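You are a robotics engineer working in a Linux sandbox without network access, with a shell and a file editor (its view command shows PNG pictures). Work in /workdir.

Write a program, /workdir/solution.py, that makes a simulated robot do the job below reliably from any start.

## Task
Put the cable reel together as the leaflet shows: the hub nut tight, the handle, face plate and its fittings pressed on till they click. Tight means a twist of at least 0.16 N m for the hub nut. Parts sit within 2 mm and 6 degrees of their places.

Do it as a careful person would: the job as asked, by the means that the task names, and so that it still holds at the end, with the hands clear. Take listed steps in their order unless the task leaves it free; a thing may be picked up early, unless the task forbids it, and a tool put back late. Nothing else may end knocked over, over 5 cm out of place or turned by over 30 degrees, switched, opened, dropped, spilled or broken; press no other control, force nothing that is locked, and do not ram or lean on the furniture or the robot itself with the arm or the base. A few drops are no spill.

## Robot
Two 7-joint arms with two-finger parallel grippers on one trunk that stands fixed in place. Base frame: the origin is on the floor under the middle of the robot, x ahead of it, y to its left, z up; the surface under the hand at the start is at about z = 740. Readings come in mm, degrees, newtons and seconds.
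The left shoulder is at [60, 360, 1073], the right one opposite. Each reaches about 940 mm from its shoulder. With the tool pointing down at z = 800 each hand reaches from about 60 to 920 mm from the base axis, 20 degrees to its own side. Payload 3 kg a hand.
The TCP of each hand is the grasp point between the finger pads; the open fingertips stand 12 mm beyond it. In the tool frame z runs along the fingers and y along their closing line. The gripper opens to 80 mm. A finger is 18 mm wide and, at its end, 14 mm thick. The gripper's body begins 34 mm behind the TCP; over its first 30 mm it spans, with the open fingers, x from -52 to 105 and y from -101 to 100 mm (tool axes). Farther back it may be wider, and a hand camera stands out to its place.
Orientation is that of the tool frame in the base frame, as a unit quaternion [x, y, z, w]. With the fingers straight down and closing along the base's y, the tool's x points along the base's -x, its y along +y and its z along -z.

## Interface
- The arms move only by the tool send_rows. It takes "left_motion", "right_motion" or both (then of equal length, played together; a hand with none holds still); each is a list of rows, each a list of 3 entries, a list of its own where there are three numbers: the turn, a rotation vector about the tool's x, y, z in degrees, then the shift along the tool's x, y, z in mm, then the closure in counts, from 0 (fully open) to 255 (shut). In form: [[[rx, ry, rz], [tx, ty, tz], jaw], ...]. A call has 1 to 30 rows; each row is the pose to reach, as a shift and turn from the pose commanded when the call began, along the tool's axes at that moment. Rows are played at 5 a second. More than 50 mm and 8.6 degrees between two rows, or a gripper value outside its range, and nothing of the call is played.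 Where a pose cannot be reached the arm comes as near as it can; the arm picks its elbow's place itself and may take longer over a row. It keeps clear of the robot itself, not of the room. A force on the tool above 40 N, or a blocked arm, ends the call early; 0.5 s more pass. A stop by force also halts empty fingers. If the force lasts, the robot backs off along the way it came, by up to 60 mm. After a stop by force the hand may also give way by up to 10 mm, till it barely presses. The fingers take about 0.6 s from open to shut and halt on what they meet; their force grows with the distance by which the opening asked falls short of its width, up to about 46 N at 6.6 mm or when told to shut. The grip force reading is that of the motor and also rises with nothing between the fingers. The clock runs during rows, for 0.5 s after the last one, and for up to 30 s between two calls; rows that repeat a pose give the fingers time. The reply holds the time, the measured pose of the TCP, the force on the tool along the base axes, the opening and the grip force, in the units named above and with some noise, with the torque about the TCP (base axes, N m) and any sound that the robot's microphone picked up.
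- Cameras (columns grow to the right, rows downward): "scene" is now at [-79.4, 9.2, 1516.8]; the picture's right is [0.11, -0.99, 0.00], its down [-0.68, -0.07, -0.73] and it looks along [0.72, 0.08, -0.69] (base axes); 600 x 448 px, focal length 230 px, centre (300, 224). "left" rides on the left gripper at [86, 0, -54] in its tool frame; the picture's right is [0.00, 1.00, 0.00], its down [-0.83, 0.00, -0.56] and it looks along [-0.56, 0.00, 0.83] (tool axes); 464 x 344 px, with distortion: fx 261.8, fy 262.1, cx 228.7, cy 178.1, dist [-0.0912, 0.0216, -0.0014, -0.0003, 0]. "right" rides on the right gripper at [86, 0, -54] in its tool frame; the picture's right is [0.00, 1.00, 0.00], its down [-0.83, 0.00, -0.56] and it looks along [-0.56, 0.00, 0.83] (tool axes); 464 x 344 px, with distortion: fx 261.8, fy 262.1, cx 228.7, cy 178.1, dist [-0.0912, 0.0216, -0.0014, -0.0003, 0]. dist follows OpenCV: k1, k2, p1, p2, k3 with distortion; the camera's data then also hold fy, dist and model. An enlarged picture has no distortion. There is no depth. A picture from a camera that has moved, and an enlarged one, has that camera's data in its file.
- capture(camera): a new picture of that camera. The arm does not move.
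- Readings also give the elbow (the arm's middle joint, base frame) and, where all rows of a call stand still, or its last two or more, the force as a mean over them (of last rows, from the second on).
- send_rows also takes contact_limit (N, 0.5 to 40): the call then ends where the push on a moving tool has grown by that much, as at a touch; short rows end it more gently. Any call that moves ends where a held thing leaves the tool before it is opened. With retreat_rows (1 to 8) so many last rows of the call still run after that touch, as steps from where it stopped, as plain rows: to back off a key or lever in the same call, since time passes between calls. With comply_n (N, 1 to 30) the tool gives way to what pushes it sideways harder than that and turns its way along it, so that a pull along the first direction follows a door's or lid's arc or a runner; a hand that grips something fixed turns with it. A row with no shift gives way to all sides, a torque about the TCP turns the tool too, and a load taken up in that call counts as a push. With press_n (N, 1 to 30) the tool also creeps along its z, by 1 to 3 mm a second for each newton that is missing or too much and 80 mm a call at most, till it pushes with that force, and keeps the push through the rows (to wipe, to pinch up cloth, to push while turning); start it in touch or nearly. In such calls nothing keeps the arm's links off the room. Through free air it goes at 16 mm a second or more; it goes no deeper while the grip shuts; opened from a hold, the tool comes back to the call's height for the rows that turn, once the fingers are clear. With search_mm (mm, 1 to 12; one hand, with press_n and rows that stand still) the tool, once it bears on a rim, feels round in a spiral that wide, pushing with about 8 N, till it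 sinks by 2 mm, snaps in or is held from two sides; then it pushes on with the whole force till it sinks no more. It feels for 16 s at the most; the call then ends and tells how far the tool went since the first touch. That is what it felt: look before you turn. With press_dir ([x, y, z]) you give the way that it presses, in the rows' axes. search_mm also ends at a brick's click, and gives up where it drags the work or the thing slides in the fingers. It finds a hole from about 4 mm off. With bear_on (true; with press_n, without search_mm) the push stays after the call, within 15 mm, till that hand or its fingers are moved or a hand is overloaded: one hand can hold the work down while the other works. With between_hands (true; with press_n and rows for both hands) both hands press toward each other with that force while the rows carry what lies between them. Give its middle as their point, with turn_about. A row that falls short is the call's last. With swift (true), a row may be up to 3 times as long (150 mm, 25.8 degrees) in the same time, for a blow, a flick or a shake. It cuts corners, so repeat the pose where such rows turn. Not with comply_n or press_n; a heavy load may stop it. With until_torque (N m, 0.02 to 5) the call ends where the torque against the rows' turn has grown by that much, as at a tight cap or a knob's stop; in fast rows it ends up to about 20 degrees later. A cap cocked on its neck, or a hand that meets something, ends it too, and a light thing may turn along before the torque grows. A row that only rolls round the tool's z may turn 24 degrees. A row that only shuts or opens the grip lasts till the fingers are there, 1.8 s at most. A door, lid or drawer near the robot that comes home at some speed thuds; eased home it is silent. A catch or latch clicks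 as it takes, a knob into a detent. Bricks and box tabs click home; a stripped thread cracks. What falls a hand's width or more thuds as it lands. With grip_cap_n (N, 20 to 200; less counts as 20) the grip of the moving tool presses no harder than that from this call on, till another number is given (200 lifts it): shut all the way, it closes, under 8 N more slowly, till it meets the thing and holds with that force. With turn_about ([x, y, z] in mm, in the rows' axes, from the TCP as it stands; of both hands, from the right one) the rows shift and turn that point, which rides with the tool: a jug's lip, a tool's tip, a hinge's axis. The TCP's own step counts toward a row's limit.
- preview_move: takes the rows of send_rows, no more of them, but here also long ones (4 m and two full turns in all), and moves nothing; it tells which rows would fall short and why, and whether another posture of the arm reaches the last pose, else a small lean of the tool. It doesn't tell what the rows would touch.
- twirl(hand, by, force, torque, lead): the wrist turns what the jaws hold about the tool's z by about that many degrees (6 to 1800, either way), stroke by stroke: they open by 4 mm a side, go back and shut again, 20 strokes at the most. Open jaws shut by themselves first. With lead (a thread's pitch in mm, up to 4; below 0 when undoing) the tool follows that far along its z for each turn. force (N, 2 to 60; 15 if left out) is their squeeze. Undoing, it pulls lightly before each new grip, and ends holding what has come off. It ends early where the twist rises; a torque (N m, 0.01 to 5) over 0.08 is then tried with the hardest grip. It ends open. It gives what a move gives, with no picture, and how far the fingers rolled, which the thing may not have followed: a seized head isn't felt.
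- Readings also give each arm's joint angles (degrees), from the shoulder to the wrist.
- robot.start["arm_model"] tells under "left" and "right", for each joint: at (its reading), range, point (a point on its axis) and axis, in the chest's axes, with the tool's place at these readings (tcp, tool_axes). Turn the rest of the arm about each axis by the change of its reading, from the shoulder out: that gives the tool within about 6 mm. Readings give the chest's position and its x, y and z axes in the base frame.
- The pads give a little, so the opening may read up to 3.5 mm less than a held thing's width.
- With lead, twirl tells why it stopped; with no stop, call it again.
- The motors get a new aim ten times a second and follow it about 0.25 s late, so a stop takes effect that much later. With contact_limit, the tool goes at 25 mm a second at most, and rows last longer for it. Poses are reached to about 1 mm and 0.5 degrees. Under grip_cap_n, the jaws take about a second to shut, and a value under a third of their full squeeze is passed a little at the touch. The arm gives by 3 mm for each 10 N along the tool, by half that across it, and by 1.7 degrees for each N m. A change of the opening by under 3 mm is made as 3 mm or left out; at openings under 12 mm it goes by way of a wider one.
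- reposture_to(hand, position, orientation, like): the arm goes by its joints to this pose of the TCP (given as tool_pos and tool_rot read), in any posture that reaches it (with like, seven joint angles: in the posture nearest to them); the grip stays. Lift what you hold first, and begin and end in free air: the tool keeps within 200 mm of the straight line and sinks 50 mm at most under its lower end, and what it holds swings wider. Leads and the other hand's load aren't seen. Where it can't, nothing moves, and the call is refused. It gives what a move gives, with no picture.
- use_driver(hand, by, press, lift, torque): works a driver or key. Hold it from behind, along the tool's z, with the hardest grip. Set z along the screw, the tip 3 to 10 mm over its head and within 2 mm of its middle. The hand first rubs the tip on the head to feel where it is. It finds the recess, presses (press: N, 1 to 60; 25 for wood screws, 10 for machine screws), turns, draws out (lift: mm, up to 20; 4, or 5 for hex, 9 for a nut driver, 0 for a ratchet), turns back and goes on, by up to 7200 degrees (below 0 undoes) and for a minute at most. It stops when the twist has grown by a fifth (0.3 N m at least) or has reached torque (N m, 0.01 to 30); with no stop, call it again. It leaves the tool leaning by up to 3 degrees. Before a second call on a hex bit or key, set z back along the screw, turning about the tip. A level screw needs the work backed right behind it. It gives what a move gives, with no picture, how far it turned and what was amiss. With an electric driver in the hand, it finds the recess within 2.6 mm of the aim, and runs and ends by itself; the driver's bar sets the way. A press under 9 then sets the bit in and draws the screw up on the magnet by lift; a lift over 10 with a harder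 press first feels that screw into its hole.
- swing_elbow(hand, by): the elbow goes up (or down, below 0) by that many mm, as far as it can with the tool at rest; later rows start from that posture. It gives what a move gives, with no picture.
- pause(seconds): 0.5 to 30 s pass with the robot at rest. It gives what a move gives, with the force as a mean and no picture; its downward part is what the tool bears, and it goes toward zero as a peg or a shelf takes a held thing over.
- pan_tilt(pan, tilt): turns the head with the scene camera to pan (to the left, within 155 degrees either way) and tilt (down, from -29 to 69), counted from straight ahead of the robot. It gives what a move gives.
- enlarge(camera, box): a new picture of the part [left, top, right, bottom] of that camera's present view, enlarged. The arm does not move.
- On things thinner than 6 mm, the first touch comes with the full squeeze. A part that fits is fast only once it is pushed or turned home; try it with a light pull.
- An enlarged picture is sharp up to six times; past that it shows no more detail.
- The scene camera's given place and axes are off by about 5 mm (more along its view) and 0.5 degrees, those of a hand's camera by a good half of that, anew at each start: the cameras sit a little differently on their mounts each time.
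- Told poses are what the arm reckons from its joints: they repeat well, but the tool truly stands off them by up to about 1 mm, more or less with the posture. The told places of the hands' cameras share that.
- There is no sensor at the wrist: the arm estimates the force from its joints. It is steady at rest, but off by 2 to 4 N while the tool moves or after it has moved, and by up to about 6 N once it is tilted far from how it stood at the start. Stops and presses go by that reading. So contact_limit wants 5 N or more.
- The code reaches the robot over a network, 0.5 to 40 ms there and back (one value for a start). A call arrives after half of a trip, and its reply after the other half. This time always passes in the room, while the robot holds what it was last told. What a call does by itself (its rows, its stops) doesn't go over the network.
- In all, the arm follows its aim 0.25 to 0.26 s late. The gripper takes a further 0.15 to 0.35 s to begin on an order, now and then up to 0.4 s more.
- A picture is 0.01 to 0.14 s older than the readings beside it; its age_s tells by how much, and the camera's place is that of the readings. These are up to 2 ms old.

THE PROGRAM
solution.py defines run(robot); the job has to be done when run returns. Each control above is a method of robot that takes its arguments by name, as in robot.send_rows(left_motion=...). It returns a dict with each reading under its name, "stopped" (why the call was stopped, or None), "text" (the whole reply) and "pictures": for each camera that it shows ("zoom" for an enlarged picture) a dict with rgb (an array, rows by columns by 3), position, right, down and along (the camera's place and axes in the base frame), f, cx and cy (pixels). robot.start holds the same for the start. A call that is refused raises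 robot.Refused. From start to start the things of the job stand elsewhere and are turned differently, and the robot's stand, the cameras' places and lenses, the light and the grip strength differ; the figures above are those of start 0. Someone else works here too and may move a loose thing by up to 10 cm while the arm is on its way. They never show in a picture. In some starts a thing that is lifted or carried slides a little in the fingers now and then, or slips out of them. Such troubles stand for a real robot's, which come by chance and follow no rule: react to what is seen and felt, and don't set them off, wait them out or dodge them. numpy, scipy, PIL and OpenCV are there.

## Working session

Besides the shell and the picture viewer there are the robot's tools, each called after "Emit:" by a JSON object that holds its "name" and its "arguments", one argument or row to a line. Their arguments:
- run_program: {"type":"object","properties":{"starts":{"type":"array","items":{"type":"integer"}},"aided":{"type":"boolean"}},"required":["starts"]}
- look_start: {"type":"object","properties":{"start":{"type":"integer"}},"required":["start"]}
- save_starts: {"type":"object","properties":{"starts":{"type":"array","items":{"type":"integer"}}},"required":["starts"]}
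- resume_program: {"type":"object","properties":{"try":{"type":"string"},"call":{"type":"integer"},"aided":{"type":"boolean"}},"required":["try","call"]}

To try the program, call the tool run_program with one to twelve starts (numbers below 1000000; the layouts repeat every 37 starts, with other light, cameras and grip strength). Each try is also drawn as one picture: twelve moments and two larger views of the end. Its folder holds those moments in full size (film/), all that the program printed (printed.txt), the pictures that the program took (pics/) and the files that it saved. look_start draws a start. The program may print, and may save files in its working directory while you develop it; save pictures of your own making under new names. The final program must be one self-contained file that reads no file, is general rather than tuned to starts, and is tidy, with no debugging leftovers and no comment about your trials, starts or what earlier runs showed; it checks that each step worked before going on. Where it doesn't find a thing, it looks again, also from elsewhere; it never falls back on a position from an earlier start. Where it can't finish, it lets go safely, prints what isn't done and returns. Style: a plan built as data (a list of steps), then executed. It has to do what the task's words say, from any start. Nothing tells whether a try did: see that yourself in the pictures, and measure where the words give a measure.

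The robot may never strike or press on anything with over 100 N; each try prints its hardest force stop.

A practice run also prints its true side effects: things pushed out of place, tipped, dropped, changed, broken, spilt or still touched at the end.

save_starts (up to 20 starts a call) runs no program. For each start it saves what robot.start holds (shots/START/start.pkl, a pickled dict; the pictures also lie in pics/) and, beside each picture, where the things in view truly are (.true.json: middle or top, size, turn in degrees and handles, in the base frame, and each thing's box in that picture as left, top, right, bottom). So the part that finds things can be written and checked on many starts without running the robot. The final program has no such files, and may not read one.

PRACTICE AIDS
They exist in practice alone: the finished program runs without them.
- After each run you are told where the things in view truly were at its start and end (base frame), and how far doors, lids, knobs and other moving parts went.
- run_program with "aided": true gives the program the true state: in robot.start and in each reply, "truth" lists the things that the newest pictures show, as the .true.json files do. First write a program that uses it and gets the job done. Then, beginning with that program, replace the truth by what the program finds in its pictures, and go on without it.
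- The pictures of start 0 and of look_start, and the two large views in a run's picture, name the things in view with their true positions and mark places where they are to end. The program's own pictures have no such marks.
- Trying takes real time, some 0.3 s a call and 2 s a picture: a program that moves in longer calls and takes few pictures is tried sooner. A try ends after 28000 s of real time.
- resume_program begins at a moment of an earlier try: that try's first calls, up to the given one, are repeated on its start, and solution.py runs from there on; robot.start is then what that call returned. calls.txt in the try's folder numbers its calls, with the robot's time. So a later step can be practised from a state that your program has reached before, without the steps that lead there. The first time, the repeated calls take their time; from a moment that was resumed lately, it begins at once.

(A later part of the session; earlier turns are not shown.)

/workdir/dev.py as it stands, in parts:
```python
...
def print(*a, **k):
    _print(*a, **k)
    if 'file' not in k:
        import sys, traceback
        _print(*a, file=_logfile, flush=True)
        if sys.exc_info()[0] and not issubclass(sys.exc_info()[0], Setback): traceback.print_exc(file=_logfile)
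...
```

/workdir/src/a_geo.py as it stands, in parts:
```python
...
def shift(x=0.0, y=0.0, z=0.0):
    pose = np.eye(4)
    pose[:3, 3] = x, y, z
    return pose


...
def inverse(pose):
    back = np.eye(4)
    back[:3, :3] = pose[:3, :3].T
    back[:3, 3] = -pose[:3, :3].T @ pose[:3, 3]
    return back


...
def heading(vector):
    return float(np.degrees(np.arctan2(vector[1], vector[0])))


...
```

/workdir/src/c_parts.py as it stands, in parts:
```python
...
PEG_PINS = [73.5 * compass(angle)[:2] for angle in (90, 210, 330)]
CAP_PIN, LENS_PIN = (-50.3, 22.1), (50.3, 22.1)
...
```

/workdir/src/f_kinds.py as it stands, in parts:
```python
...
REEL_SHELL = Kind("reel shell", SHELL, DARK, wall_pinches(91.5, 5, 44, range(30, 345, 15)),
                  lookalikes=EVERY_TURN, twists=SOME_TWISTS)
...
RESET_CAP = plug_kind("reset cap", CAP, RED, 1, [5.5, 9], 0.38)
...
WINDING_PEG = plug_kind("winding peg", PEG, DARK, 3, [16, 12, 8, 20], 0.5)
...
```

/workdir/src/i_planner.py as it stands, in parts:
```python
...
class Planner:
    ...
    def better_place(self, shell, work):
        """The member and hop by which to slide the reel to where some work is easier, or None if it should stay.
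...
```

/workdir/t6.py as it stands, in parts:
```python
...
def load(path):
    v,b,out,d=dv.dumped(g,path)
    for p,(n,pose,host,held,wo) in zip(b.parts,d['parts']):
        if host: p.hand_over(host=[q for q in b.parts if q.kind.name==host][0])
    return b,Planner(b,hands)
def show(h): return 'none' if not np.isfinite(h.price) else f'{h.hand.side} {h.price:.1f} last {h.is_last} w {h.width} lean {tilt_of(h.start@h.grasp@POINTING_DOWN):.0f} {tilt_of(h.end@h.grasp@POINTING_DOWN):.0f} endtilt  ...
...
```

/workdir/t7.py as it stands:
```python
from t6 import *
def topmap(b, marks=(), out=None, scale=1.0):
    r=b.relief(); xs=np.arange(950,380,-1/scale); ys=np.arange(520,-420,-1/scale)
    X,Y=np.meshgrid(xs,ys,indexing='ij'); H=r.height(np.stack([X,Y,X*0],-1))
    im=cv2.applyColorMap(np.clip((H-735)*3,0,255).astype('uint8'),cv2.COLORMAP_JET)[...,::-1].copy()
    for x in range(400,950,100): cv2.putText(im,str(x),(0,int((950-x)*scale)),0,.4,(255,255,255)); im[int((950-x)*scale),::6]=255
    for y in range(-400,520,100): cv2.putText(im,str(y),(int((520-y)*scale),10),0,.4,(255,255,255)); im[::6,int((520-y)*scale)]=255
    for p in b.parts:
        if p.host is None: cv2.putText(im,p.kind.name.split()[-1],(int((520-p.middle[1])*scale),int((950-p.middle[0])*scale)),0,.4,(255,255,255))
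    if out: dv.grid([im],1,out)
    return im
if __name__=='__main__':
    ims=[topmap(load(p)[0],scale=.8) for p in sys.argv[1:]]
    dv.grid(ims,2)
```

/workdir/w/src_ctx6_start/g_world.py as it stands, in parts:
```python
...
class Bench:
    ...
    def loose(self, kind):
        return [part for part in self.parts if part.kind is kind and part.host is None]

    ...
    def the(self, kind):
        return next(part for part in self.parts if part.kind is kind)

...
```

View /workdir/w/m.png

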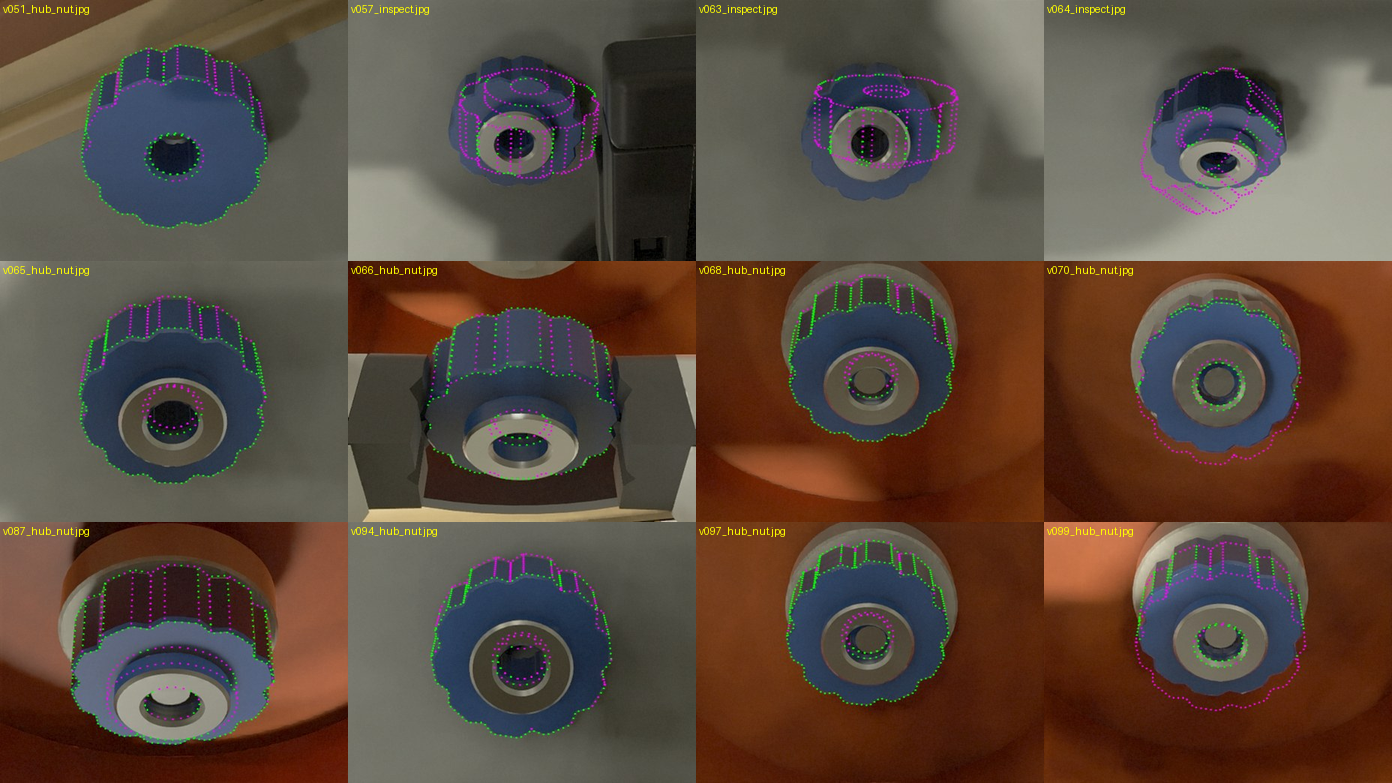

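```bash
cd /workdir && cat src/h_search.py src/d_vision.py; python t7.py runs/028_start42/d0528_view.pkl runs/028_start42/d0035_view.pkl runs/028_start46/d0762_view.pkl runs/028_start44/d0180_view.pkl
```

```text
# ---------------------------------------------------------------- searching pictures for parts

DIRECTIONS = 8      # of edges, told apart in a search
# Slack of a part on a level, of one that may lean, and of one that is seen from two sides.
FLAT, FREE, LOOSE = (3, 3, 0.3, 0.1, 0.1, 6), (3, 3, 1.5, 8, 8, 8), (4, 4, 4, 12, 12, 12)


@dataclass
class Lie:
    """How a part that is searched for may lie."""
    ceiling: float              # of its lowest point
    slack: tuple = None         # of its fit, if that is the same everywhere
    may_tilt: bool = False


ON_BENCH, ON_THINGS, ANYHOW = Lie(BOARD_TOP + 3), Lie(BOARD_TOP + 95, LOOSE), Lie(BOARD_TOP + 95, LOOSE, may_tilt=True)


@functools.cache
def template(solid, direction):
    """Edge points, with their tangents, that show from a direction; in no order."""
    eye = solid.middle + 350 * unit(direction)
    edges = np.random.default_rng(0).permutation(solid.outline(eye))[:max(int(9 * solid.radius), 200)]
    return edges[~solid.hides(edges[:, :3], eye)]


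def stitched(pictures, pose, blockers):
    """One view out of enlarged pictures that were taken from the same place."""
    f = max(picture["f"] for picture in pictures)
    corners = np.array([(corner * np.array(p["rgb"].shape[1::-1]) - (p["cx"], p["cy"])) * f / p["f"]
                        for p in pictures for corner in (0, 1)])
    centre, size = -corners.min(0), np.ptp(corners, axis=0).astype(int)
    total = 0
    for picture in pictures:
        scale, (height, width) = f / picture["f"], picture["rgb"].shape[:2]
        warp = np.c_[scale * np.eye(2), centre - 0.5 - scale * (np.array([picture["cx"], picture["cy"]]) - 0.5)]
        weight = np.outer(*(np.minimum(np.bartlett(length) + 0.002, 0.4) for length in (height, width)))[..., None]
        tile = (np.dstack([picture["rgb"], np.ones((height, width))]) * weight).astype(np.float32)
        total = total + cv2.warpAffine(tile, warp, size, flags=cv2.INTER_CUBIC)
    rgb = np.clip(total[..., :3] / np.maximum(total[..., 3:], 1e-9), 0, 255)
    return View({"rgb": rgb, "f": f, "cx": centre[0], "cy": centre[1]}, pose, blockers)


def board_in(view):
    """Where, in a view from afar, a grey mat of the board's size is bordered on all sides by wood."""
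    step, band = 4.0, 22.0
    xs, ys = np.arange(100, 1300, step), np.arange(-900, 1000, step)
    pixels = view.project(lattice(xs, ys, [BOARD_TOP]))[0].reshape(len(xs), len(ys), 2)
    red, green, blue = np.moveaxis(np.log(view.sample(pixels) + 8), 2, 0)
    greyness = np.clip(blue - red - np.maximum(2 * green - red - blue, 0), -0.9, 0.3)
    spans = [np.arange(-half - 120, half + 121, step) for half in BOARD_HALF]
    grid, found = lattice(*spans, [0]).reshape(len(spans[0]), -1, 3), []
    for yaw in np.arange(-15, 15.1, 1.5):
        local, sides = place(rot_z(-yaw), grid), []
        for axis, sign in itertools.product((0, 1), SIDES):
            beyond = sign * local[..., axis] - BOARD_HALF[axis] + MAT_INSET
            strip = (abs(beyond) < band) & (abs(local[..., 1 - axis]) < BOARD_HALF[1 - axis] - band)
            inner, outer = strip & (beyond < 0), strip & (beyond >= 0)
            sides.append(cv2.filter2D(greyness, -1, inner / inner.sum() - outer / outer.sum()))
        scores = np.mean(np.sqrt(np.maximum(sides, 0)), 0) ** 2
        row, column = np.unravel_index(scores.argmax(), scores.shape)
        found.append(Fit(shift(xs[row], ys[column], BOARD_TOP) @ rot_z(yaw), float(scores.max())))
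    return max(found, key=lambda result: result.score)


def tint_of(view, board):
    """The colour cast of a view, from the board's grey mat."""
    points = place(board, lattice(*(np.arange(20 - half, half - 20, 10) for half in BOARD_HALF), [0]))
    colours = view.sample(view.project(points[view.sees(points)])[0][None])[0] + 1
    return np.median(colours / colours.mean(1, keepdims=True), 0) if len(colours) > 100 else np.ones(3, np.float32)


def board_near(pose, views):
    """The board's pose, from the edges of its mat and its rim."""
    rough = fit(BOARD, pose, views, (15, 15, 0.01, 0.01, 0.01, 2), 16).pose
    seeds = [rough @ shift(x, y) for x in (-5, 0, 5) for y in (-5, 0, 5)]
    return max((fit(BOARD, seed, views, (5, 5, 0.01, 0.01, 0.01, 0.5), 3) for seed in seeds), key=lambda result: result.score)


class Scan:
    """A view with maps of its edges by direction, to try many poses of a part on at little cost."""

    def __init__(self, source, distance=None):
        self.source = copy.copy(source)
        self.view = view = source if distance is None else source.shrunk(min(1.6 * distance / source.f, 1))
        self.covered = np.zeros(view.rgb.shape[:2], bool)
        dx, dy = (cv2.Sobel(view.smooth, -1, *order, ksize=5, scale=1 / 64) for order in ((1, 0), (0, 1)))
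        normals = [compass(180 * k / DIRECTIONS)[:2].astype(np.float32) for k in range(DIRECTIONS)]
        slopes, light, maps = [contrast(x * dx + y * dy) for x, y in normals], view.smooth.mean(2), []
        for k, (normal, slope) in enumerate(zip(normals, slopes)):
            profile = [cv2.warpAffine(slope, np.c_[np.eye(2), step * normal], view.size, borderMode=cv2.BORDER_REPLICATE)
                       for step in (-3, -1, 0, 1, 3)]
            sharp = (view.sharpness(*profile, light) * (slope > 2.2 * slopes[k - DIRECTIONS // 2])).astype(np.float32)
            maps.append(np.max([weight * cv2.dilate(sharp, cv2.getStructuringElement(cv2.MORPH_ELLIPSE, (size, size)))
                                for size, weight in ((3, 1.0), (5, 0.8), (7, 0.45))], 0))
        self.maps, self.own_blockers = np.array(maps), source.blockers
        if distance is None:
            for solid, pose in view.blockers:
                self.cover(solid, pose)

    def allow_for(self, things, keep_surfaces):
        """Let known things stand in the way; unless something may lie on them, leave out all that shows of them."""
        self.source.blockers = self.own_blockers + things
        for solid, pose in () if keep_surfaces else things:
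            self.cover(solid, pose)

    def cover(self, solid, pose):
        """Leave out what shows of a known thing."""
        mask = np.zeros(self.covered.shape, np.uint8)
        pixels, depth = self.view.project(place(pose, solid.skin))
        mask.reshape(-1)[self.index(pixels)] = 1
        size = 2 * int(solid.step * self.view.f / max(depth.min(), 40) + 1.5) + 1
        self.covered |= cv2.dilate(mask, cv2.getStructuringElement(cv2.MORPH_ELLIPSE, (size, size))) > 0
        self.maps[:, self.covered] = 0.25

    def index(self, pixels):
        whole = np.clip((pixels + 0.5).astype(int), 0, self.view.size - 1)
        return whole[..., 1] * self.view.size[0] + whole[..., 0]

    def indices(self, middles, offsets):
        """Pixel indices of the offsets from each of the middles."""
        turn, (width, height) = self.view.pose[:3, :3], self.view.size
        a, b = ((middles - self.view.eye) @ turn).astype(np.float32), (offsets @ turn).astype(np.float32)
        scale = np.float32(self.view.f) / (a[:, 2, None] + b[:, 2])
        columns, rows = (((a[:, k, None] + b[:, k]) * scale + np.float32(self.view.centre[k] + 0.5)).astype(np.int32) for k in (0, 1))
        return np.clip(rows, 0, height - 1) * width + np.clip(columns, 0, width - 1)

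    def scores(self, solid, turn, middles, count, paint=None):
        """How well the picture's edges, and its colours if given, agree with the solid at each of the middles."""
        middle, turn = middles.mean(0), turn[:3, :3]
        edges = template(solid, tuple(np.round(4 * unit(self.view.eye - middle) @ turn)))
        offsets, tangents = (edges[:count, :3] - solid.middle) @ turn.T, edges[:count, 3:] @ turn.T
        along_x, along_y = (self.view.project(middle + offsets + tangents)[0] - self.view.project(middle + offsets)[0]).T
        layers = np.round(np.arctan2(along_x, -along_y) * DIRECTIONS / np.pi).astype(int) % DIRECTIONS
        scores = np.ones(len(middles))
        if paint is not None:
            scores = np.clip(2.2 * paint.take(self.indices(middles, (solid.core - solid.middle) @ turn.T)).mean(1) - 0.9, 0, 1)
        live = scores > 0.3
        scores[live] *= self.maps.take(self.indices(middles[live], offsets) + layers * self.covered.size).mean(1)
        return scores * live

    def likely(self, kind, spots, paint):
        """Which spots have the part's colour and some edge within its reach."""
        pixels, depth = self.view.project(spots)
        wanted = ((pixels > 8) & (pixels < self.view.size - 8)).all(1) & (depth > 40)
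        for mask in (paint, self.maps.max(0) > 0.6):
            distance = cv2.distanceTransform((~mask).astype(np.uint8), cv2.DIST_L2, 3)
            wanted &= distance.take(self.index(pixels)) < (0.6 * kind.solid.radius + 5) * self.view.f / depth
        return spots[wanted]

    def candidates(self, kind, bench, relief, spots, lie):
        """Likely poses of a part that rests over one of the spots, each as score, pose and this scan."""
        paint, solid, found = self.view.painted(kind.paint) & ~self.covered, kind.solid, []
        spots = self.likely(kind, np.c_[spots[:, :2], np.minimum(relief.height(spots), lie.ceiling) + solid.middle[2]], paint)
        patches = np.unique(spots[:, :2] // 90, axis=0, return_inverse=True)[1]
        for patch in (spots[patches == number] for number in np.unique(patches)):
            for turn, middles, odds in resting_places(kind, bench, relief, patch, lie):
                scores = odds * self.scores(solid, turn, middles, 56, paint)
                found += [(scores[k], shift(*middles[k]) @ turn @ shift(*-solid.middle), self)
                          for k in peaks(scores, middles, solid.radius if kind.is_round else 9, 3)]
        return found


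def peaks(scores, places, distance, most):
    """Indices of the best scores at places that lie apart."""
    scores, chosen = scores.copy(), []
    while len(chosen) < most and len(scores) and scores.max() > 0.2:
        chosen.append(int(scores.argmax()))
        scores[np.linalg.norm(places - places[chosen[-1]], axis=1) < distance] = 0
    return chosen


def resting_places(kind, bench, relief, spots, lie):
    """Each way in which a part can rest over some spots, also leaning on the board's edge: turn, middles, odds."""
    solid = kind.solid
    hull, step = solid.creases[::len(solid.creases) // 60 + 1, :3] - solid.middle, np.degrees(3.6 / solid.radius)
    turns = [(rot_z(yaw) @ stance, 1.0 if number == 0 or kind.count > 2 else 0.9)
             for number, (stance, period) in enumerate(kind.stances) if period is not None
             for yaw in np.linspace(0, period, int(period / step) + 1, endpoint=False)]
    is_even, tilted = min(relief.room(spots).min(), -bench.overhang(spots).max()) > solid.radius, []
    if lie.may_tilt and not is_even:
        hull = np.vstack([hull, solid.skin[:int(2 * solid.radius)] - solid.middle])
        pace, most = (2 * step, 35 + step) if len(turns) < 25 else (3 * step, 27)
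        tilts = [tilt for tilt in pace * lattice(range(-9, 10), range(-9, 10), [0]) if 0 < norm(tilt) < most]
        tilted = [(spin(tilt) @ turn, 0.9 * odds) for tilt in tilts for turn, odds in turns]

    def dropped(turn, places):
        offsets = hull @ turn[:3, :3].T
        return (relief.height(places[:, None] + offsets * (0.9, 0.9, 1)) - offsets[:, 2]).max(1), -offsets[:, 2].min()

    for turn, odds in turns + tilted:
        height, rise = dropped(turn, spots[:1] if is_even else spots)
        height = height + np.zeros(len(spots))
        below = height - rise < lie.ceiling
        if below.any():
            yield turn, np.c_[spots[:, :2], height][below], odds
    lean = np.degrees(np.arcsin(min((BOARD_TOP - TABLE) / solid.radius, 0.7)))
    for axis in range(2) if lean > 15 else ():
        edge = spots[abs(bench.overhang(spots)[:, axis] - 2) < 0.5 * solid.radius]
        if len(edge):
            outward = bench.board[:3, axis] * np.sign((edge[0] - bench.board[:3, 3]) @ bench.board[:3, axis])
            for (turn, odds), angle in itertools.product(turns, (0.8 * lean, 1.3 * lean)):
                turn = spin(angle * np.cross(UP, outward)) @ turn
                height, rise = dropped(turn, edge)
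                touches = abs(height - rise - TABLE - 2.1) < 2
                if touches.any():
                    yield turn, np.c_[edge[:, :2], height - 1][touches], odds


def slack_of(kind, pose, bench):
    near_edge = bench.overhang(place(pose, kind.solid.middle)).max() > -0.3 * kind.solid.radius
    return FREE if near_edge or kind.stance_of(pose)[1] > 3 else FLAT


def best_fit(kind, pose, views, slack, reach, scan=None):
    """The best fit among a pose and those that look like it; a scan helps to pick from many."""
    first = fit(kind.solid, pose, views, slack, reach)
    others = [first.pose @ change for change in kind.lookalikes]
    if scan is not None and len(others) > 5:
        others.sort(key=lambda other: -scan.scores(kind.solid, other, place(other, [kind.solid.middle]), 900)[0])
    fits = [first] + [fit(kind.solid, other, views, slack, 0.6 * reach) for other in others[:5]]
    return max(fits, key=lambda result: result.score)


def search(kind, scans, bench, relief, spots, lie, views=None):
    """The best fit of a part that rests over one of the spots; in the views, or else in one scan."""
    guesses = [guess for scan in scans for guess in scan.candidates(kind, bench, relief, spots, lie)]
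    if not guesses:
        return Fit(np.eye(4))
    scores, poses = (np.array([guess[k] for guess in guesses]) for k in (0, 1))
    radius, middles, found = kind.solid.radius, poses[:, :3, :3] @ kind.solid.middle + poses[:, :3, 3], []
    traits = np.c_[middles, radius * poses[:, :3, 2], radius * poses[:, :3, 0] * (not kind.is_round)]
    for peak in peaks(scores, middles, 1.1 * radius, 4):
        nearby = (np.linalg.norm(middles - middles[peak], axis=1) < 0.6 * radius) & (scores > 0.7 * scores.max())
        for k in peaks(scores * nearby, traits, min(0.3 * radius, 10), 4):
            score, pose, scan = guesses[k]
            result = best_fit(kind, pose, views or [scan.source], lie.slack or slack_of(kind, pose, bench), 3, scan)
            found.append(Fit(result.pose, 0.75 * result.score + 0.25 * score, result.points))
    return max(found, key=lambda result: result.score)


def search_freely(kind, scans, middle):
    """The best fit of a small round part near a place, whichever way it points, in scans from two sides."""
    solid, paints = kind.solid, [scan.view.painted(kind.paint) for scan in scans]
    middles, scores, poses = middle + lattice(*(np.arange(-half, half + 1, 2) for half in (12, 12, 8))), [], []
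    for number, height in enumerate(np.linspace(-1, 1, 260)):
        turn = rot_z(137.5 * number) @ rot_y(np.degrees(np.arccos(height)))
        agreement = np.sqrt(np.prod([scan.scores(solid, turn, middles, 56, paint) for scan, paint in zip(scans, paints)], 0))
        scores.append(agreement.max())
        poses.append(shift(*middles[agreement.argmax()]) @ turn @ shift(*-solid.middle))
    fits = [best_fit(kind, poses[k], [scan.source for scan in scans], LOOSE, 3)
            for k in peaks(np.array(scores), np.array(poses)[:, :3, 2], 0.4, 4)]
    return max(fits, key=lambda result: result.score, default=Fit(np.eye(4)))


def righted(kind, pose, views):
    """The pose of a plug, turned over if its hole (a dark spot in a lighter ring) shows to be at the other end."""
    votes = 0.0
    for view, side in itertools.product(views if kind.is_plug else (), SIDES):
        end = pose @ shift(z=max(side, 0) * kind.solid.high[2])
        facing = side * end[:3, 2] @ unit(view.eye - end[:3, 3])
        spot, rim = (place(end, [radius * compass(angle) for radius in radii for angle in range(0, 360, 20)])
                     for radii in ((0.8, 1.6, 2.4), (4.5, 5.2)))
        if facing > 0.25 and view.sees(spot).mean() > 0.7:
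            inner, outer = (view.sample(view.project(points)[0][None])[0].mean(1) + 1.5 for points in (spot, rim))
            votes += side * facing * np.clip(np.log(np.percentile(outer, 35) / np.median(inner)) - 0.25, -0.25, 0.4)
    return pose @ turned_over(kind.solid) if votes > 0.03 else pose


def spots_on(bench, kind):
    """Places on the board and on the table around it, whose front edge leaves room for small parts only."""
    step, front = 2.5 if kind.solid.radius < 40 else 3.5, 24 if kind.solid.radius < 25 else 0
    lows, highs = BOARD_HALF + (front, 75), BOARD_HALF + (35, 75)
    return place(bench.board, lattice(*(np.arange(-low, high, step) for low, high in zip(lows, highs)), [0]))


# ---------------------------------------------------------------- fitting solids to pictures

def contrast(change):
    """The size of a change of colour, in which light counts for more than hue."""
    red, green, blue = np.moveaxis(change, -1, 0)
    return np.sqrt((red + green + blue) ** 2 / 18 + (red ** 2 + green ** 2 + blue ** 2) / 6)


class View:
    """An undistorted picture, its camera's pose and the known things that stand in its way."""

    def __init__(self, picture, pose, blockers=(), tint=1.0):
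        self.rgb, self.pose, self.blockers, self.tint = picture["rgb"], pose, list(blockers), tint
        self.f, self.centre = picture["f"], np.array([picture["cx"], picture["cy"]]) - 0.5
        self.size = np.array(self.rgb.shape[1::-1])
        self.smooth = cv2.GaussianBlur(self.rgb.astype(np.float32), (0, 0), 0.9)
        grey = self.smooth.mean(2)
        self.grain = float(np.percentile(abs(grey[:, 2:] - grey[:, :-2])[::3, ::3], 40)) + 0.05

    @property
    def eye(self):
        return self.pose[:3, 3]

    def shrunk(self, scale):
        rgb = cv2.resize(self.rgb.astype(np.float32), None, fx=scale, fy=scale, interpolation=cv2.INTER_AREA)
        cx, cy = scale * (self.centre + 0.5)
        view = View({"rgb": rgb, "f": scale * self.f, "cx": cx, "cy": cy}, self.pose, self.blockers, self.tint)
        view.grain = self.grain
        return view

    def project(self, points):
        local = (np.asarray(points, float) - self.eye) @ self.pose[:3, :3]
        depth = np.maximum(local[..., 2], 1.0)
        return self.centre + self.f * local[..., :2] / depth[..., None], depth

    def sample(self, pixels, image=None):
        pixels = pixels.astype(np.float32)
        return cv2.remap(self.smooth if image is None else image, pixels[..., 0], pixels[..., 1],
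                         cv2.INTER_LINEAR, borderMode=cv2.BORDER_REPLICATE)

    def sees(self, points):
        pixels, _ = self.project(points)
        seen = ((pixels > 4) & (pixels < self.size - 5)).all(1)
        for solid, pose in self.blockers:
            back = inverse(pose)
            seen[seen] = ~solid.hides(place(back, points[seen]), place(back, self.eye), margin=0.4)
        return seen

    def outline(self, solid, pose):
        """The solid's visible edge points in its own frame, their pixels and the normals there."""
        eye = place(inverse(pose), self.eye)
        edges = solid.outline(eye)
        edges = edges[self.sees(place(pose, edges[:, :3]))]
        edges = edges[~solid.hides(edges[:, :3], eye)]
        pixels, depth = self.project(place(pose, edges[:, :3]))
        tangents = self.project(place(pose, edges[:, :3] + 0.1 * edges[:, 3:]))[0] - pixels
        long = np.linalg.norm(tangents, axis=1) > 0.02 * self.f / depth
        return edges[long, :3], pixels[long], unit(tangents[long]) @ np.array([[0.0, 1], [-1, 0]])

    def edges_near(self, pixels, normals, reach):
        """Offsets along the normals, and strengths from 0 to 1, of the picture's edges within reach."""
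        steps = np.arange(-reach - 4, reach + 5)
        tangents = normals @ np.array([[0.0, -1], [1, 0]])
        grid = pixels[:, None] + steps[:, None] * normals[:, None]
        colour = np.mean([self.sample(grid + k * tangents[:, None]) for k in (-3, -1.5, 0, 1.5, 3)], 0)
        slope = contrast(colour[:, 2:] - colour[:, :-2])
        before, here, after = slope[:, 2:-4], slope[:, 3:-3], slope[:, 4:-2]
        strength = self.sharpness(slope[:, :-6], before, here, after, slope[:, 6:], colour[:, 4:-4].mean(2))
        offsets = steps[4:-4] + 0.5 * (before - after) / np.minimum(before - 2 * here + after, -1e-6)
        return np.clip(offsets, -reach - 1, reach + 1), strength

    def sharpness(self, far_before, before, here, after, far_after, light):
        """From 0 to 1, how clearly the contrast peaks here, given its values one and three pixels to each side."""
        clear = np.maximum(here - 0.8 * np.minimum(far_before, far_after), 0) / (2.5 * self.grain + 0.008 * light)
        return np.where((here >= before) & (here > after), np.maximum(clear ** 2 - 0.5, 0) / (clear ** 2 + 2.5), 0)

    def painted(self, paint):
        """The pixels whose colour lies in the given ranges."""
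        haze = 16 * (paint[1][0] == 0)      # keeps the grain of dark places from counting as colour
        hsv = cv2.cvtColor(((self.smooth / self.tint + haze) / (255 + haze)).astype(np.float32), cv2.COLOR_RGB2HSV)
        hsv[..., 0] = (hsv[..., 0] + 20) % 360 - 20
        return cv2.inRange(hsv, *np.array(paint, float).T) > 0

    def shows(self, paint, points):
        """Whether a fair share of the points have that colour."""
        return self.sample(self.project(points)[0][None], self.painted(paint).astype(np.float32)).mean() > 0.3


@dataclass
class Fit:
    pose: np.ndarray
    score: float = 0.0      # share of the expected edge points that lie on an edge of the picture
    points: int = 0

    @property
    def evidence(self):
        """How many more points lie on edges than would by chance."""
        return self.points * (self.score - 0.25)


def fit(solid, pose, views, slack, reach, anchor=None, axes=np.eye(4)):
    """Move the solid until its edges lie on the pictures' edges.

    slack: how far it may lie from the anchor (shifts along the axes, turns about them); reach: first search width.
    """
    anchor = pose if anchor is None else anchor
    spring = np.kron(np.eye(2), axes[:3, :3]) / np.asarray(slack, float)
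    stiffness = spring @ spring.T
    scales = [view.f / view.project(place(pose, solid.middle))[1] for view in views]
    result = Fit(pose)
    for share in (1.0, 0.45, 0.2, 0.0):
        found = []
        for view, scale in zip(views, scales):
            points, pixels, normals = view.outline(solid, pose)
            if len(points):
                width = max(share * reach * scale, 2.0)
                offsets, strength = view.edges_near(pixels, normals, int(width) + 1)
                found.append((view, points, normals, (pixels * normals).sum(1)[:, None] + offsets, strength, width))
        if not found:
            return result
        for narrowing in (0.6, 0.5, 0.4, 0.33, 0.27):
            pivot, hits = place(pose, solid.middle), []
            away = np.r_[pivot - place(anchor, solid.middle), turn_between(anchor, pose)]
            matrix, pull = stiffness, -stiffness @ away
            for view, points, normals, lines, strength, width in found:
                world = place(pose, points)
                pixels, depth = view.project(world)
                gaps, spread = lines - (pixels * normals).sum(1)[:, None], max(narrowing * width, 0.9)
                liking = strength * np.exp(-0.5 * (gaps / spread) ** 2)
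                total = liking.sum(1)
                gap, weight = (liking * gaps).sum(1) / (total + 1e-9), total / (total + 0.15) * 0.3 / spread ** 2
                outward = ((pixels - view.centre) * normals).sum(1, keepdims=True)
                by_shift = np.c_[view.f * normals, -outward] / depth[:, None] @ view.pose[:3, :3].T
                rows = np.c_[by_shift, np.radians(np.cross(world - pivot, by_shift))]
                matrix, pull = matrix + rows.T * weight @ rows, pull + rows.T @ (weight * gap)
                tolerance = np.maximum(1.2, 0.22 * view.f / depth)[:, None]
                hits.append((strength * np.exp(-0.5 * (gaps / tolerance) ** 2)).max(1))
            pose = nudged(pose, 1.3 * np.linalg.solve(matrix, pull), pivot)
        hits = np.concatenate(hits)
        result = Fit(pose, float(hits.mean()), len(hits))
    return result
```

View /workdir/w/m.png

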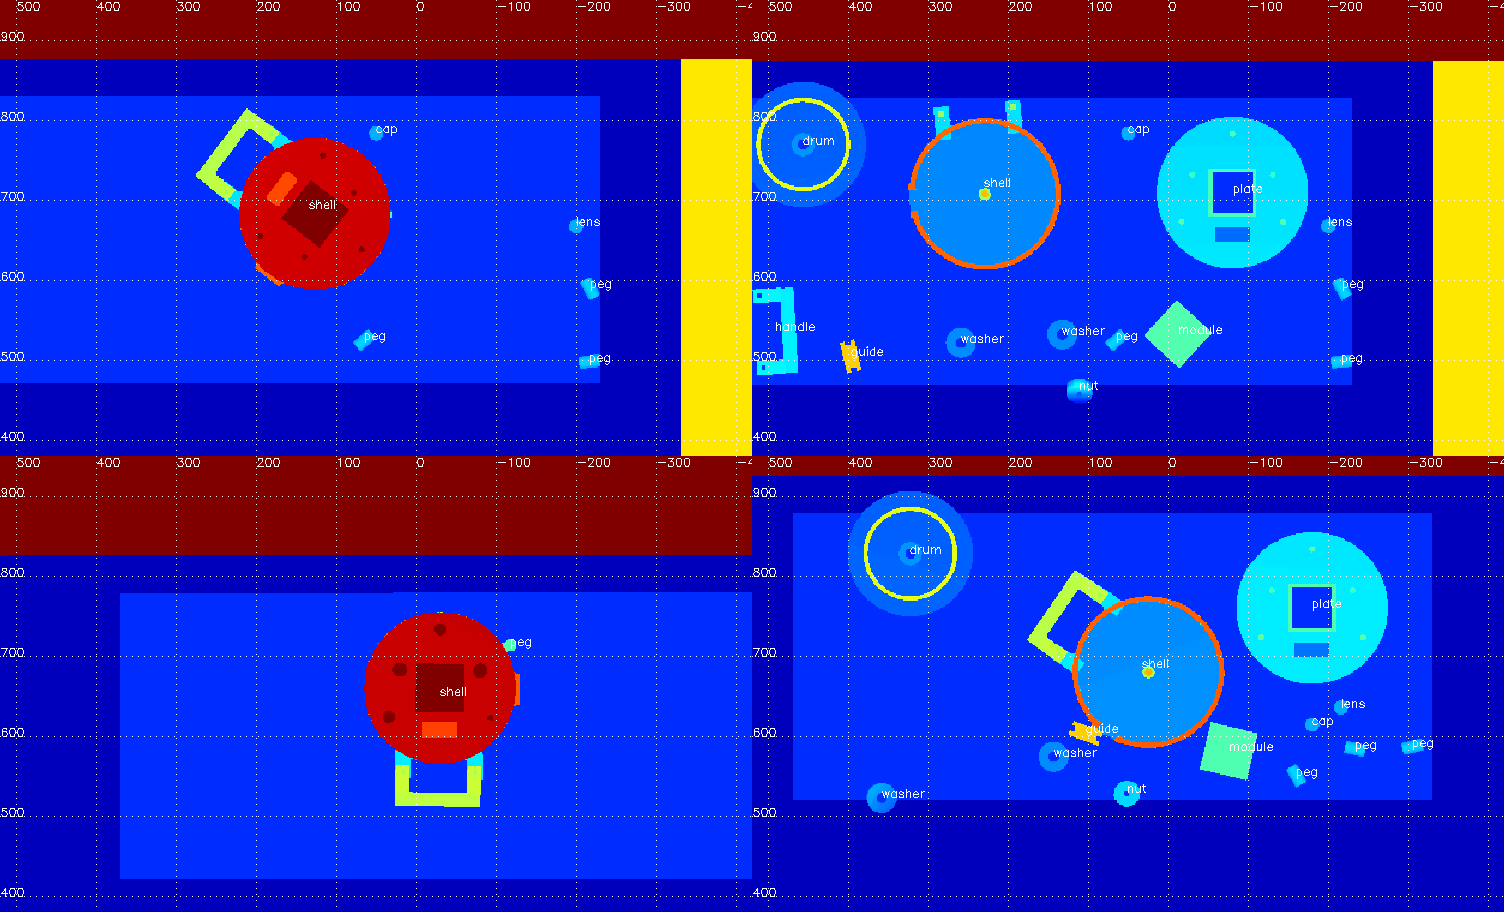

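```bash
cd /workdir && cp -r src w/src_ctx7_start && cat > t8.py <<'EOF'
from t7 import *
for path,kind,seat in (('runs/028_start46/d0762_view.pkl',WINDING_PEG,shift(z=47.5)@shift(*PEG_PINS[2],17)),('runs/028_start42/d0528_view.pkl',RESET_CAP,shift(z=47.5)@shift(*CAP_PIN,17.5))):
    b,pl=load(path); shell=b.the(REEL_SHELL); p=b.loose(kind)[0]
    old=pl.slide; n=[0]
    def sl(*a):
        r=old(*a); n[0]+=1
        if n[0]<5: print('   slide',r[0].kind.name,r[1].price,r[1].end[:2,3])
        return r
    pl.slide=sl
    t=time.time(); c=pl.better_place(shell,[(p,seat)]); print(c and (show(c[1]),heading((c[1].end@inverse(c[1].start))[:3,0])),time.time()-t,n)
EOF
python t8.py; grep -n "def hand_corners" -A12 src/*.py; grep -n "BODY_POINTS =" -B12 -A12 src/c_parts.py; sed -n 1,31p src/c_parts.py
```

```text
   slide reel shell inf [640.6  50.5]
   slide reel shell inf [600.6  30.5]
   slide reel shell inf [580.6  10.5]
   slide reel shell inf [620.6  50.5]
None 103.0951018333435 [1420]
None 0.3055717945098877 [0]
src/c_parts.py:92:def hand_corners(gap):
src/c_parts.py-93-    return np.vstack([points[ConvexHull(points).vertices] for points in (finger_points(gap), BODY_POINTS)])
71-    return Solid([piece for face in finger_faces(gap) for piece in (
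72-        Posed(Prism(PAD_OUTLINE, -14.4, 0), face @ rot_x(90)),
73-        Posed(Prism(shank, -9.5, 9.5), face @ rot_z(90) @ rot_x(90)))], 2.0)
74-
75-
76-def slab(x0, x1, y0, y1, z0, z1, step):
77-    return lattice(*(np.linspace(a, b, int(abs(b - a) / step + 1.99)) for a, b in ((x0, x1), (y0, y1), (z0, z1))))
78-
79-
80-# Points that stand for the hand in checks of room: one finger, with y counted from its face, and all behind it.
81-FINGER_POINTS = np.vstack([slab(-8.75, 8.75, 0, 14.4, 12, 12, 5), slab(-9, 9, 0, 15.5, -5, 4, 9),
82-                           slab(-9.5, 9.5, 16, 21, -15, -15, 7), slab(-9.5, 9.5, 21, 27, -25, -25, 7)])
83:BODY_POINTS = np.vstack([slab(-22, 22, -100, 100, -34, -34, 12), slab(-32, 32, -100, 100, -95, -60, 35),
84-                         slab(-52, -36, -28, 28, -70, -46, 14), slab(79, 103, -13, 13, -75, -58, 13),
85-                         slab(40, 88, -13, 13, -48, -48, 13), slab(-50, 50, -50, 50, -260, -120, 50)])
86-
87-
88-def finger_points(gap):
89-    return np.vstack([(FINGER_POINTS + (0, gap / 2, 0)) * (1, side, 1) for side in SIDES])
90-
91-
92-def hand_corners(gap):
93-    return np.vstack([points[ConvexHull(points).vertices] for points in (finger_points(gap), BODY_POINTS)])


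# ---------------------------------------------------------------- the shapes of the parts and of the hand

SIDES = (-1, 1)
PEG_PINS = [73.5 * compass(angle)[:2] for angle in (90, 210, 330)]
CAP_PIN, LENS_PIN = (-50.3, 22.1), (50.3, 22.1)
LOBE = [(0, 0)] + [radius * compass(angle)[:2] for radius, angle in ((14.3, -18), (15.8, -9), (15.8, 9), (14.3, 18))]


def ring(inner, outer, height, inner_bevel, outer_bevel):
    a, b = inner_bevel, outer_bevel
    return Lathe([(inner + a, 0), (outer - b, 0), (outer, b), (outer, height - b),
                  (outer - b, height), (inner + a, height), (inner, height - a), (inner, a)])


def blind_hole(depth):
    return [tube(0, 3.4, 0.6, depth, cut=True), Lathe([(0, 0), (4, 0), (3.4, 0.6), (0, 0.6)], cut=True)]


SHELL = Solid([tube(89, 94, 8, 52), block(80, 96, -14, 14, 8, 52, cut=True), tube(0, 94, 0, 8),
               stud(7, 8, 31, 0.8), stud(4, 31, 45.2, 1)]
              + [block(86, 94, s * 14, s * 20, 8, 51.5) for s in SIDES]
              + [block(s * 36.2, s * 53.7, -112.8, -73, 0, 15.8) for s in SIDES]
              + [square(s * 45, -105, 6, 15.8, 30.8) for s in SIDES], 2.0)
HANDLE = Solid([block(-52.4, 52.4, -25, -9.3, 0, 16.2)]
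               + [block(s * 37, s * 53, -9.3, 24.4, 0, 17) for s in SIDES]
               + [square(s * 45, 17.4, 6.9, 0, 17, cut=True) for s in SIDES], 1.5)
GUIDE = Solid([block(-8.5, 8.5, -19, 19, 0, 42.6), Posed(tube(0, 4.25, -8.5, 8.5, cut=True), shift(z=21.3) @ rot_y(90))]
              + [block(-4.45, 4.45, s * 13.55, s * 19, 0, 42.6, cut=True) for s in SIDES], 1.5)
WASHER = Solid([ring(7.4, 18, 8, 1, 0.5)], 1.5)
```

```bash
cd /workdir && grep -c "heard: snap" runs/028_start49/dev.log; grep "heard" runs/028_start49/dev.log | cut -c1-170 | tail -12; echo; grep -n "force" runs/026_start15/dev.log | cut -c1-260; grep -n "in the way" -B12 runs/028_start53/dev.log | cut -c1-200
```

```text
8
[96 t168]     send_rows l {'press_n': 30}  ['heard: snap'] [505.  121.3 797.3] F [-5.   2.5 29.7] Mz 0.08 gap 76.3
[383 t716]     send_rows l {'press_n': 30}  ['heard: snap'] [609.5 119.4 827.2] F [-1.8  1.7 28.6] Mz 0.19 gap 58.6
[416 t763]     send_rows l {'press_n': 30}  ['heard: snap'] [609.2 119.9 842.7] F [-3.9  3.7 30.5] Mz 0.16 gap 28.3
[438 t796]     send_rows l {'press_n': 30}  ['heard: snap'] [635.6 168.6 827.3] F [-0.3 -1.1 28.1] Mz 0.15 gap 14.8
[469 t844]     send_rows l {'press_n': 18}  ['heard: snap'] [629.8  68.6 826.6] F [-3.5  2.4 18.2] Mz 0.18 gap 14.8
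[514 t914]     send_rows l {'press_n': 30}  ['heard: snap'] [683.2 116.4 832.1] F [-1.   0.9 28.8] Mz 0.27 gap 12.9
[565 t994]     send_rows l {'press_n': 30}  ['heard: snap'] [574.3 185.5 833. ] F [-4.4  1.8 30.7] Mz 0.12 gap 13.0
[655 t1137]     send_rows r {'press_n': 18}  ['heard: snap'] [570.8  57.1 834. ] F [ 1.3  1.2 13.5] Mz 0.14 gap 13.0

206:[610 t1053]     send_rows r {'press_n': 30} stopped in row 4 (right hand): the force on the tool passed its limit at 40 N (the readings are from after the stop) ['heard: snap'] [569.9  59.2 832.3] F [ 1.  -0.5  1. ] Mz -0.09 gap 12.6
27-[55 t105]   see carrying handle  0.79/448 [ 0.8 -0.3  0.2] [-0.  -0.   0.1] v008
28-[59 t111]   grip 16.3 [-0.4 -2.4  1.1]
29-[65 t118]   see carrying handle held 0.69/273 [0.5 0.  0.4] [0.3 0.1 0.4] v009
30-[67 t120]   see reel shell  0.57/339 [-0.3 -0.2  0.5] [ 0.1  0.  -0.1] v010
31-[72 t127]     send_rows l {'contact_limit': 6} stopped in row 5 (left hand): TOUCH  [769.7 310.3 788.5] F [2.4 0.4 1. ] Mz 0.07 gap 16.1
32-[73 t128]     send_rows l {'press_n': 10}   [770.3 310.2 788.4] F [0.  0.8 9.8] Mz 0.11 gap 16.1
33-[75 t131]     send_rows l {'contact_limit': 6} stopped in row 3 (left hand): TOUCH  [770.5 310.  788.6] F [0.3 1.9 1.7] Mz 0.06 gap 16.1
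34-[76 t148]     send_rows l {'press_n': 10, 'search_mm': 3}   [768.1 309.7 788.1] F [ 2.4 -3.5  8.3] Mz 0.21 gap 16.1
35-[78 t151]     send_rows l {'contact_limit': 6} stopped in row 3 (left hand): TOUCH  [768.4 310.  788.4] F [ 1.3 -2.6  2.8] Mz -0.01 gap 16.1
36-[84 t156]   see carrying handle held 0.50/276 [-1.  -0.1 -2.2] [-2.1  2.5 -0.5] v011
37-[86 t157]   see reel shell  0.52/341 [-3.7  0.  -0.8] [-0.1  0.  -1.4] v012
38-[87 t160]     send_rows l {'contact_limit': 8} stopped in row 6 (left hand): TOUCH  [769.8 308.8 805.1] F [ 3.  -1.5  0.3] Mz 0.16 gap 16.1
39:fit the carrying handle: something is in the way of the carrying handle
```

```bash
cd /workdir && cat runs/02[2-8]*/dev.log | grep -v '^\[' | sed 's/^[^:]*: //; s/[0-9.]* mm//g' | cut -c1-110 | sort | uniq -c | sort -rn | head -50
```

```text
     18 The cable reel is put together.
     15 there is no way to take the hub nut to its place
     14 the lead guide isn't to be seen
     12 there is no way to take the winding peg to its place
     11 the lead guide slipped out of the fingers
      9 there is no way to take the lead guide to its place
      8 there is no way to take the reset cap to its place
      8 the winding peg slipped out of the fingers
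      8 the winding drum doesn't sit in its place
      8 the hub nut slipped out of the fingers
      7 the pilot lens can't be got into a good hold
      7 the hub nut isn't to be seen
      6 the winding drum slipped out of the fingers
      6 the hub nut doesn't come tight
      6 the face plate slipped out of the fingers
      5 the left hand falls short of its aim
      4 the pilot lens slipped out of the fingers
      4 the nylon washer slipped out of the fingers
      4 the hub nut doesn't sit in its place
      3 the winding peg isn't to be seen
      3 the fingers shut at  on the winding drum, not at 
      3 fit the lead guide; fit the nylon washer; fit the winding drum; fit the nylon washer; fit the hub nut; tighten
      3 fit the hub nut; tighten the hub nut; bring the shell within reach; fit the face plate; fit the socket module;
      2 the winding drum isn't to be seen
      2 the fingers met something over the winding peg
      2 fit the winding peg; turn the face plate's label toward the handle; make sure that all clips hold
      1 tighten the hub nut; bring the shell within reach; fit the face plate; fit the socket module; fit the reset ca
      1 the winding peg doesn't sit in its place
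      1 the socket module slipped out of the fingers
      1 the reset cap slipped out of the fingers
      1 the nylon washer isn't to be seen
      1 the fingers shut at  on the winding peg, not at 
      1 the fingers shut at  on the carrying handle, not at 
      1 the fingers met something over the reel shell
      1 the fingers met something over the carrying handle
      1 something is in the way of the carrying handle
      1 fit the winding drum; fit the nylon washer; fit the hub nut; tighten the hub nut; bring the shell within reach
      1 fit the reset cap; fit the pilot lens; fit the winding peg; fit the winding peg; fit the winding peg; turn the
      1 fit the pilot lens; fit the winding peg; fit the winding peg; fit the winding peg; turn the face plate's label
```

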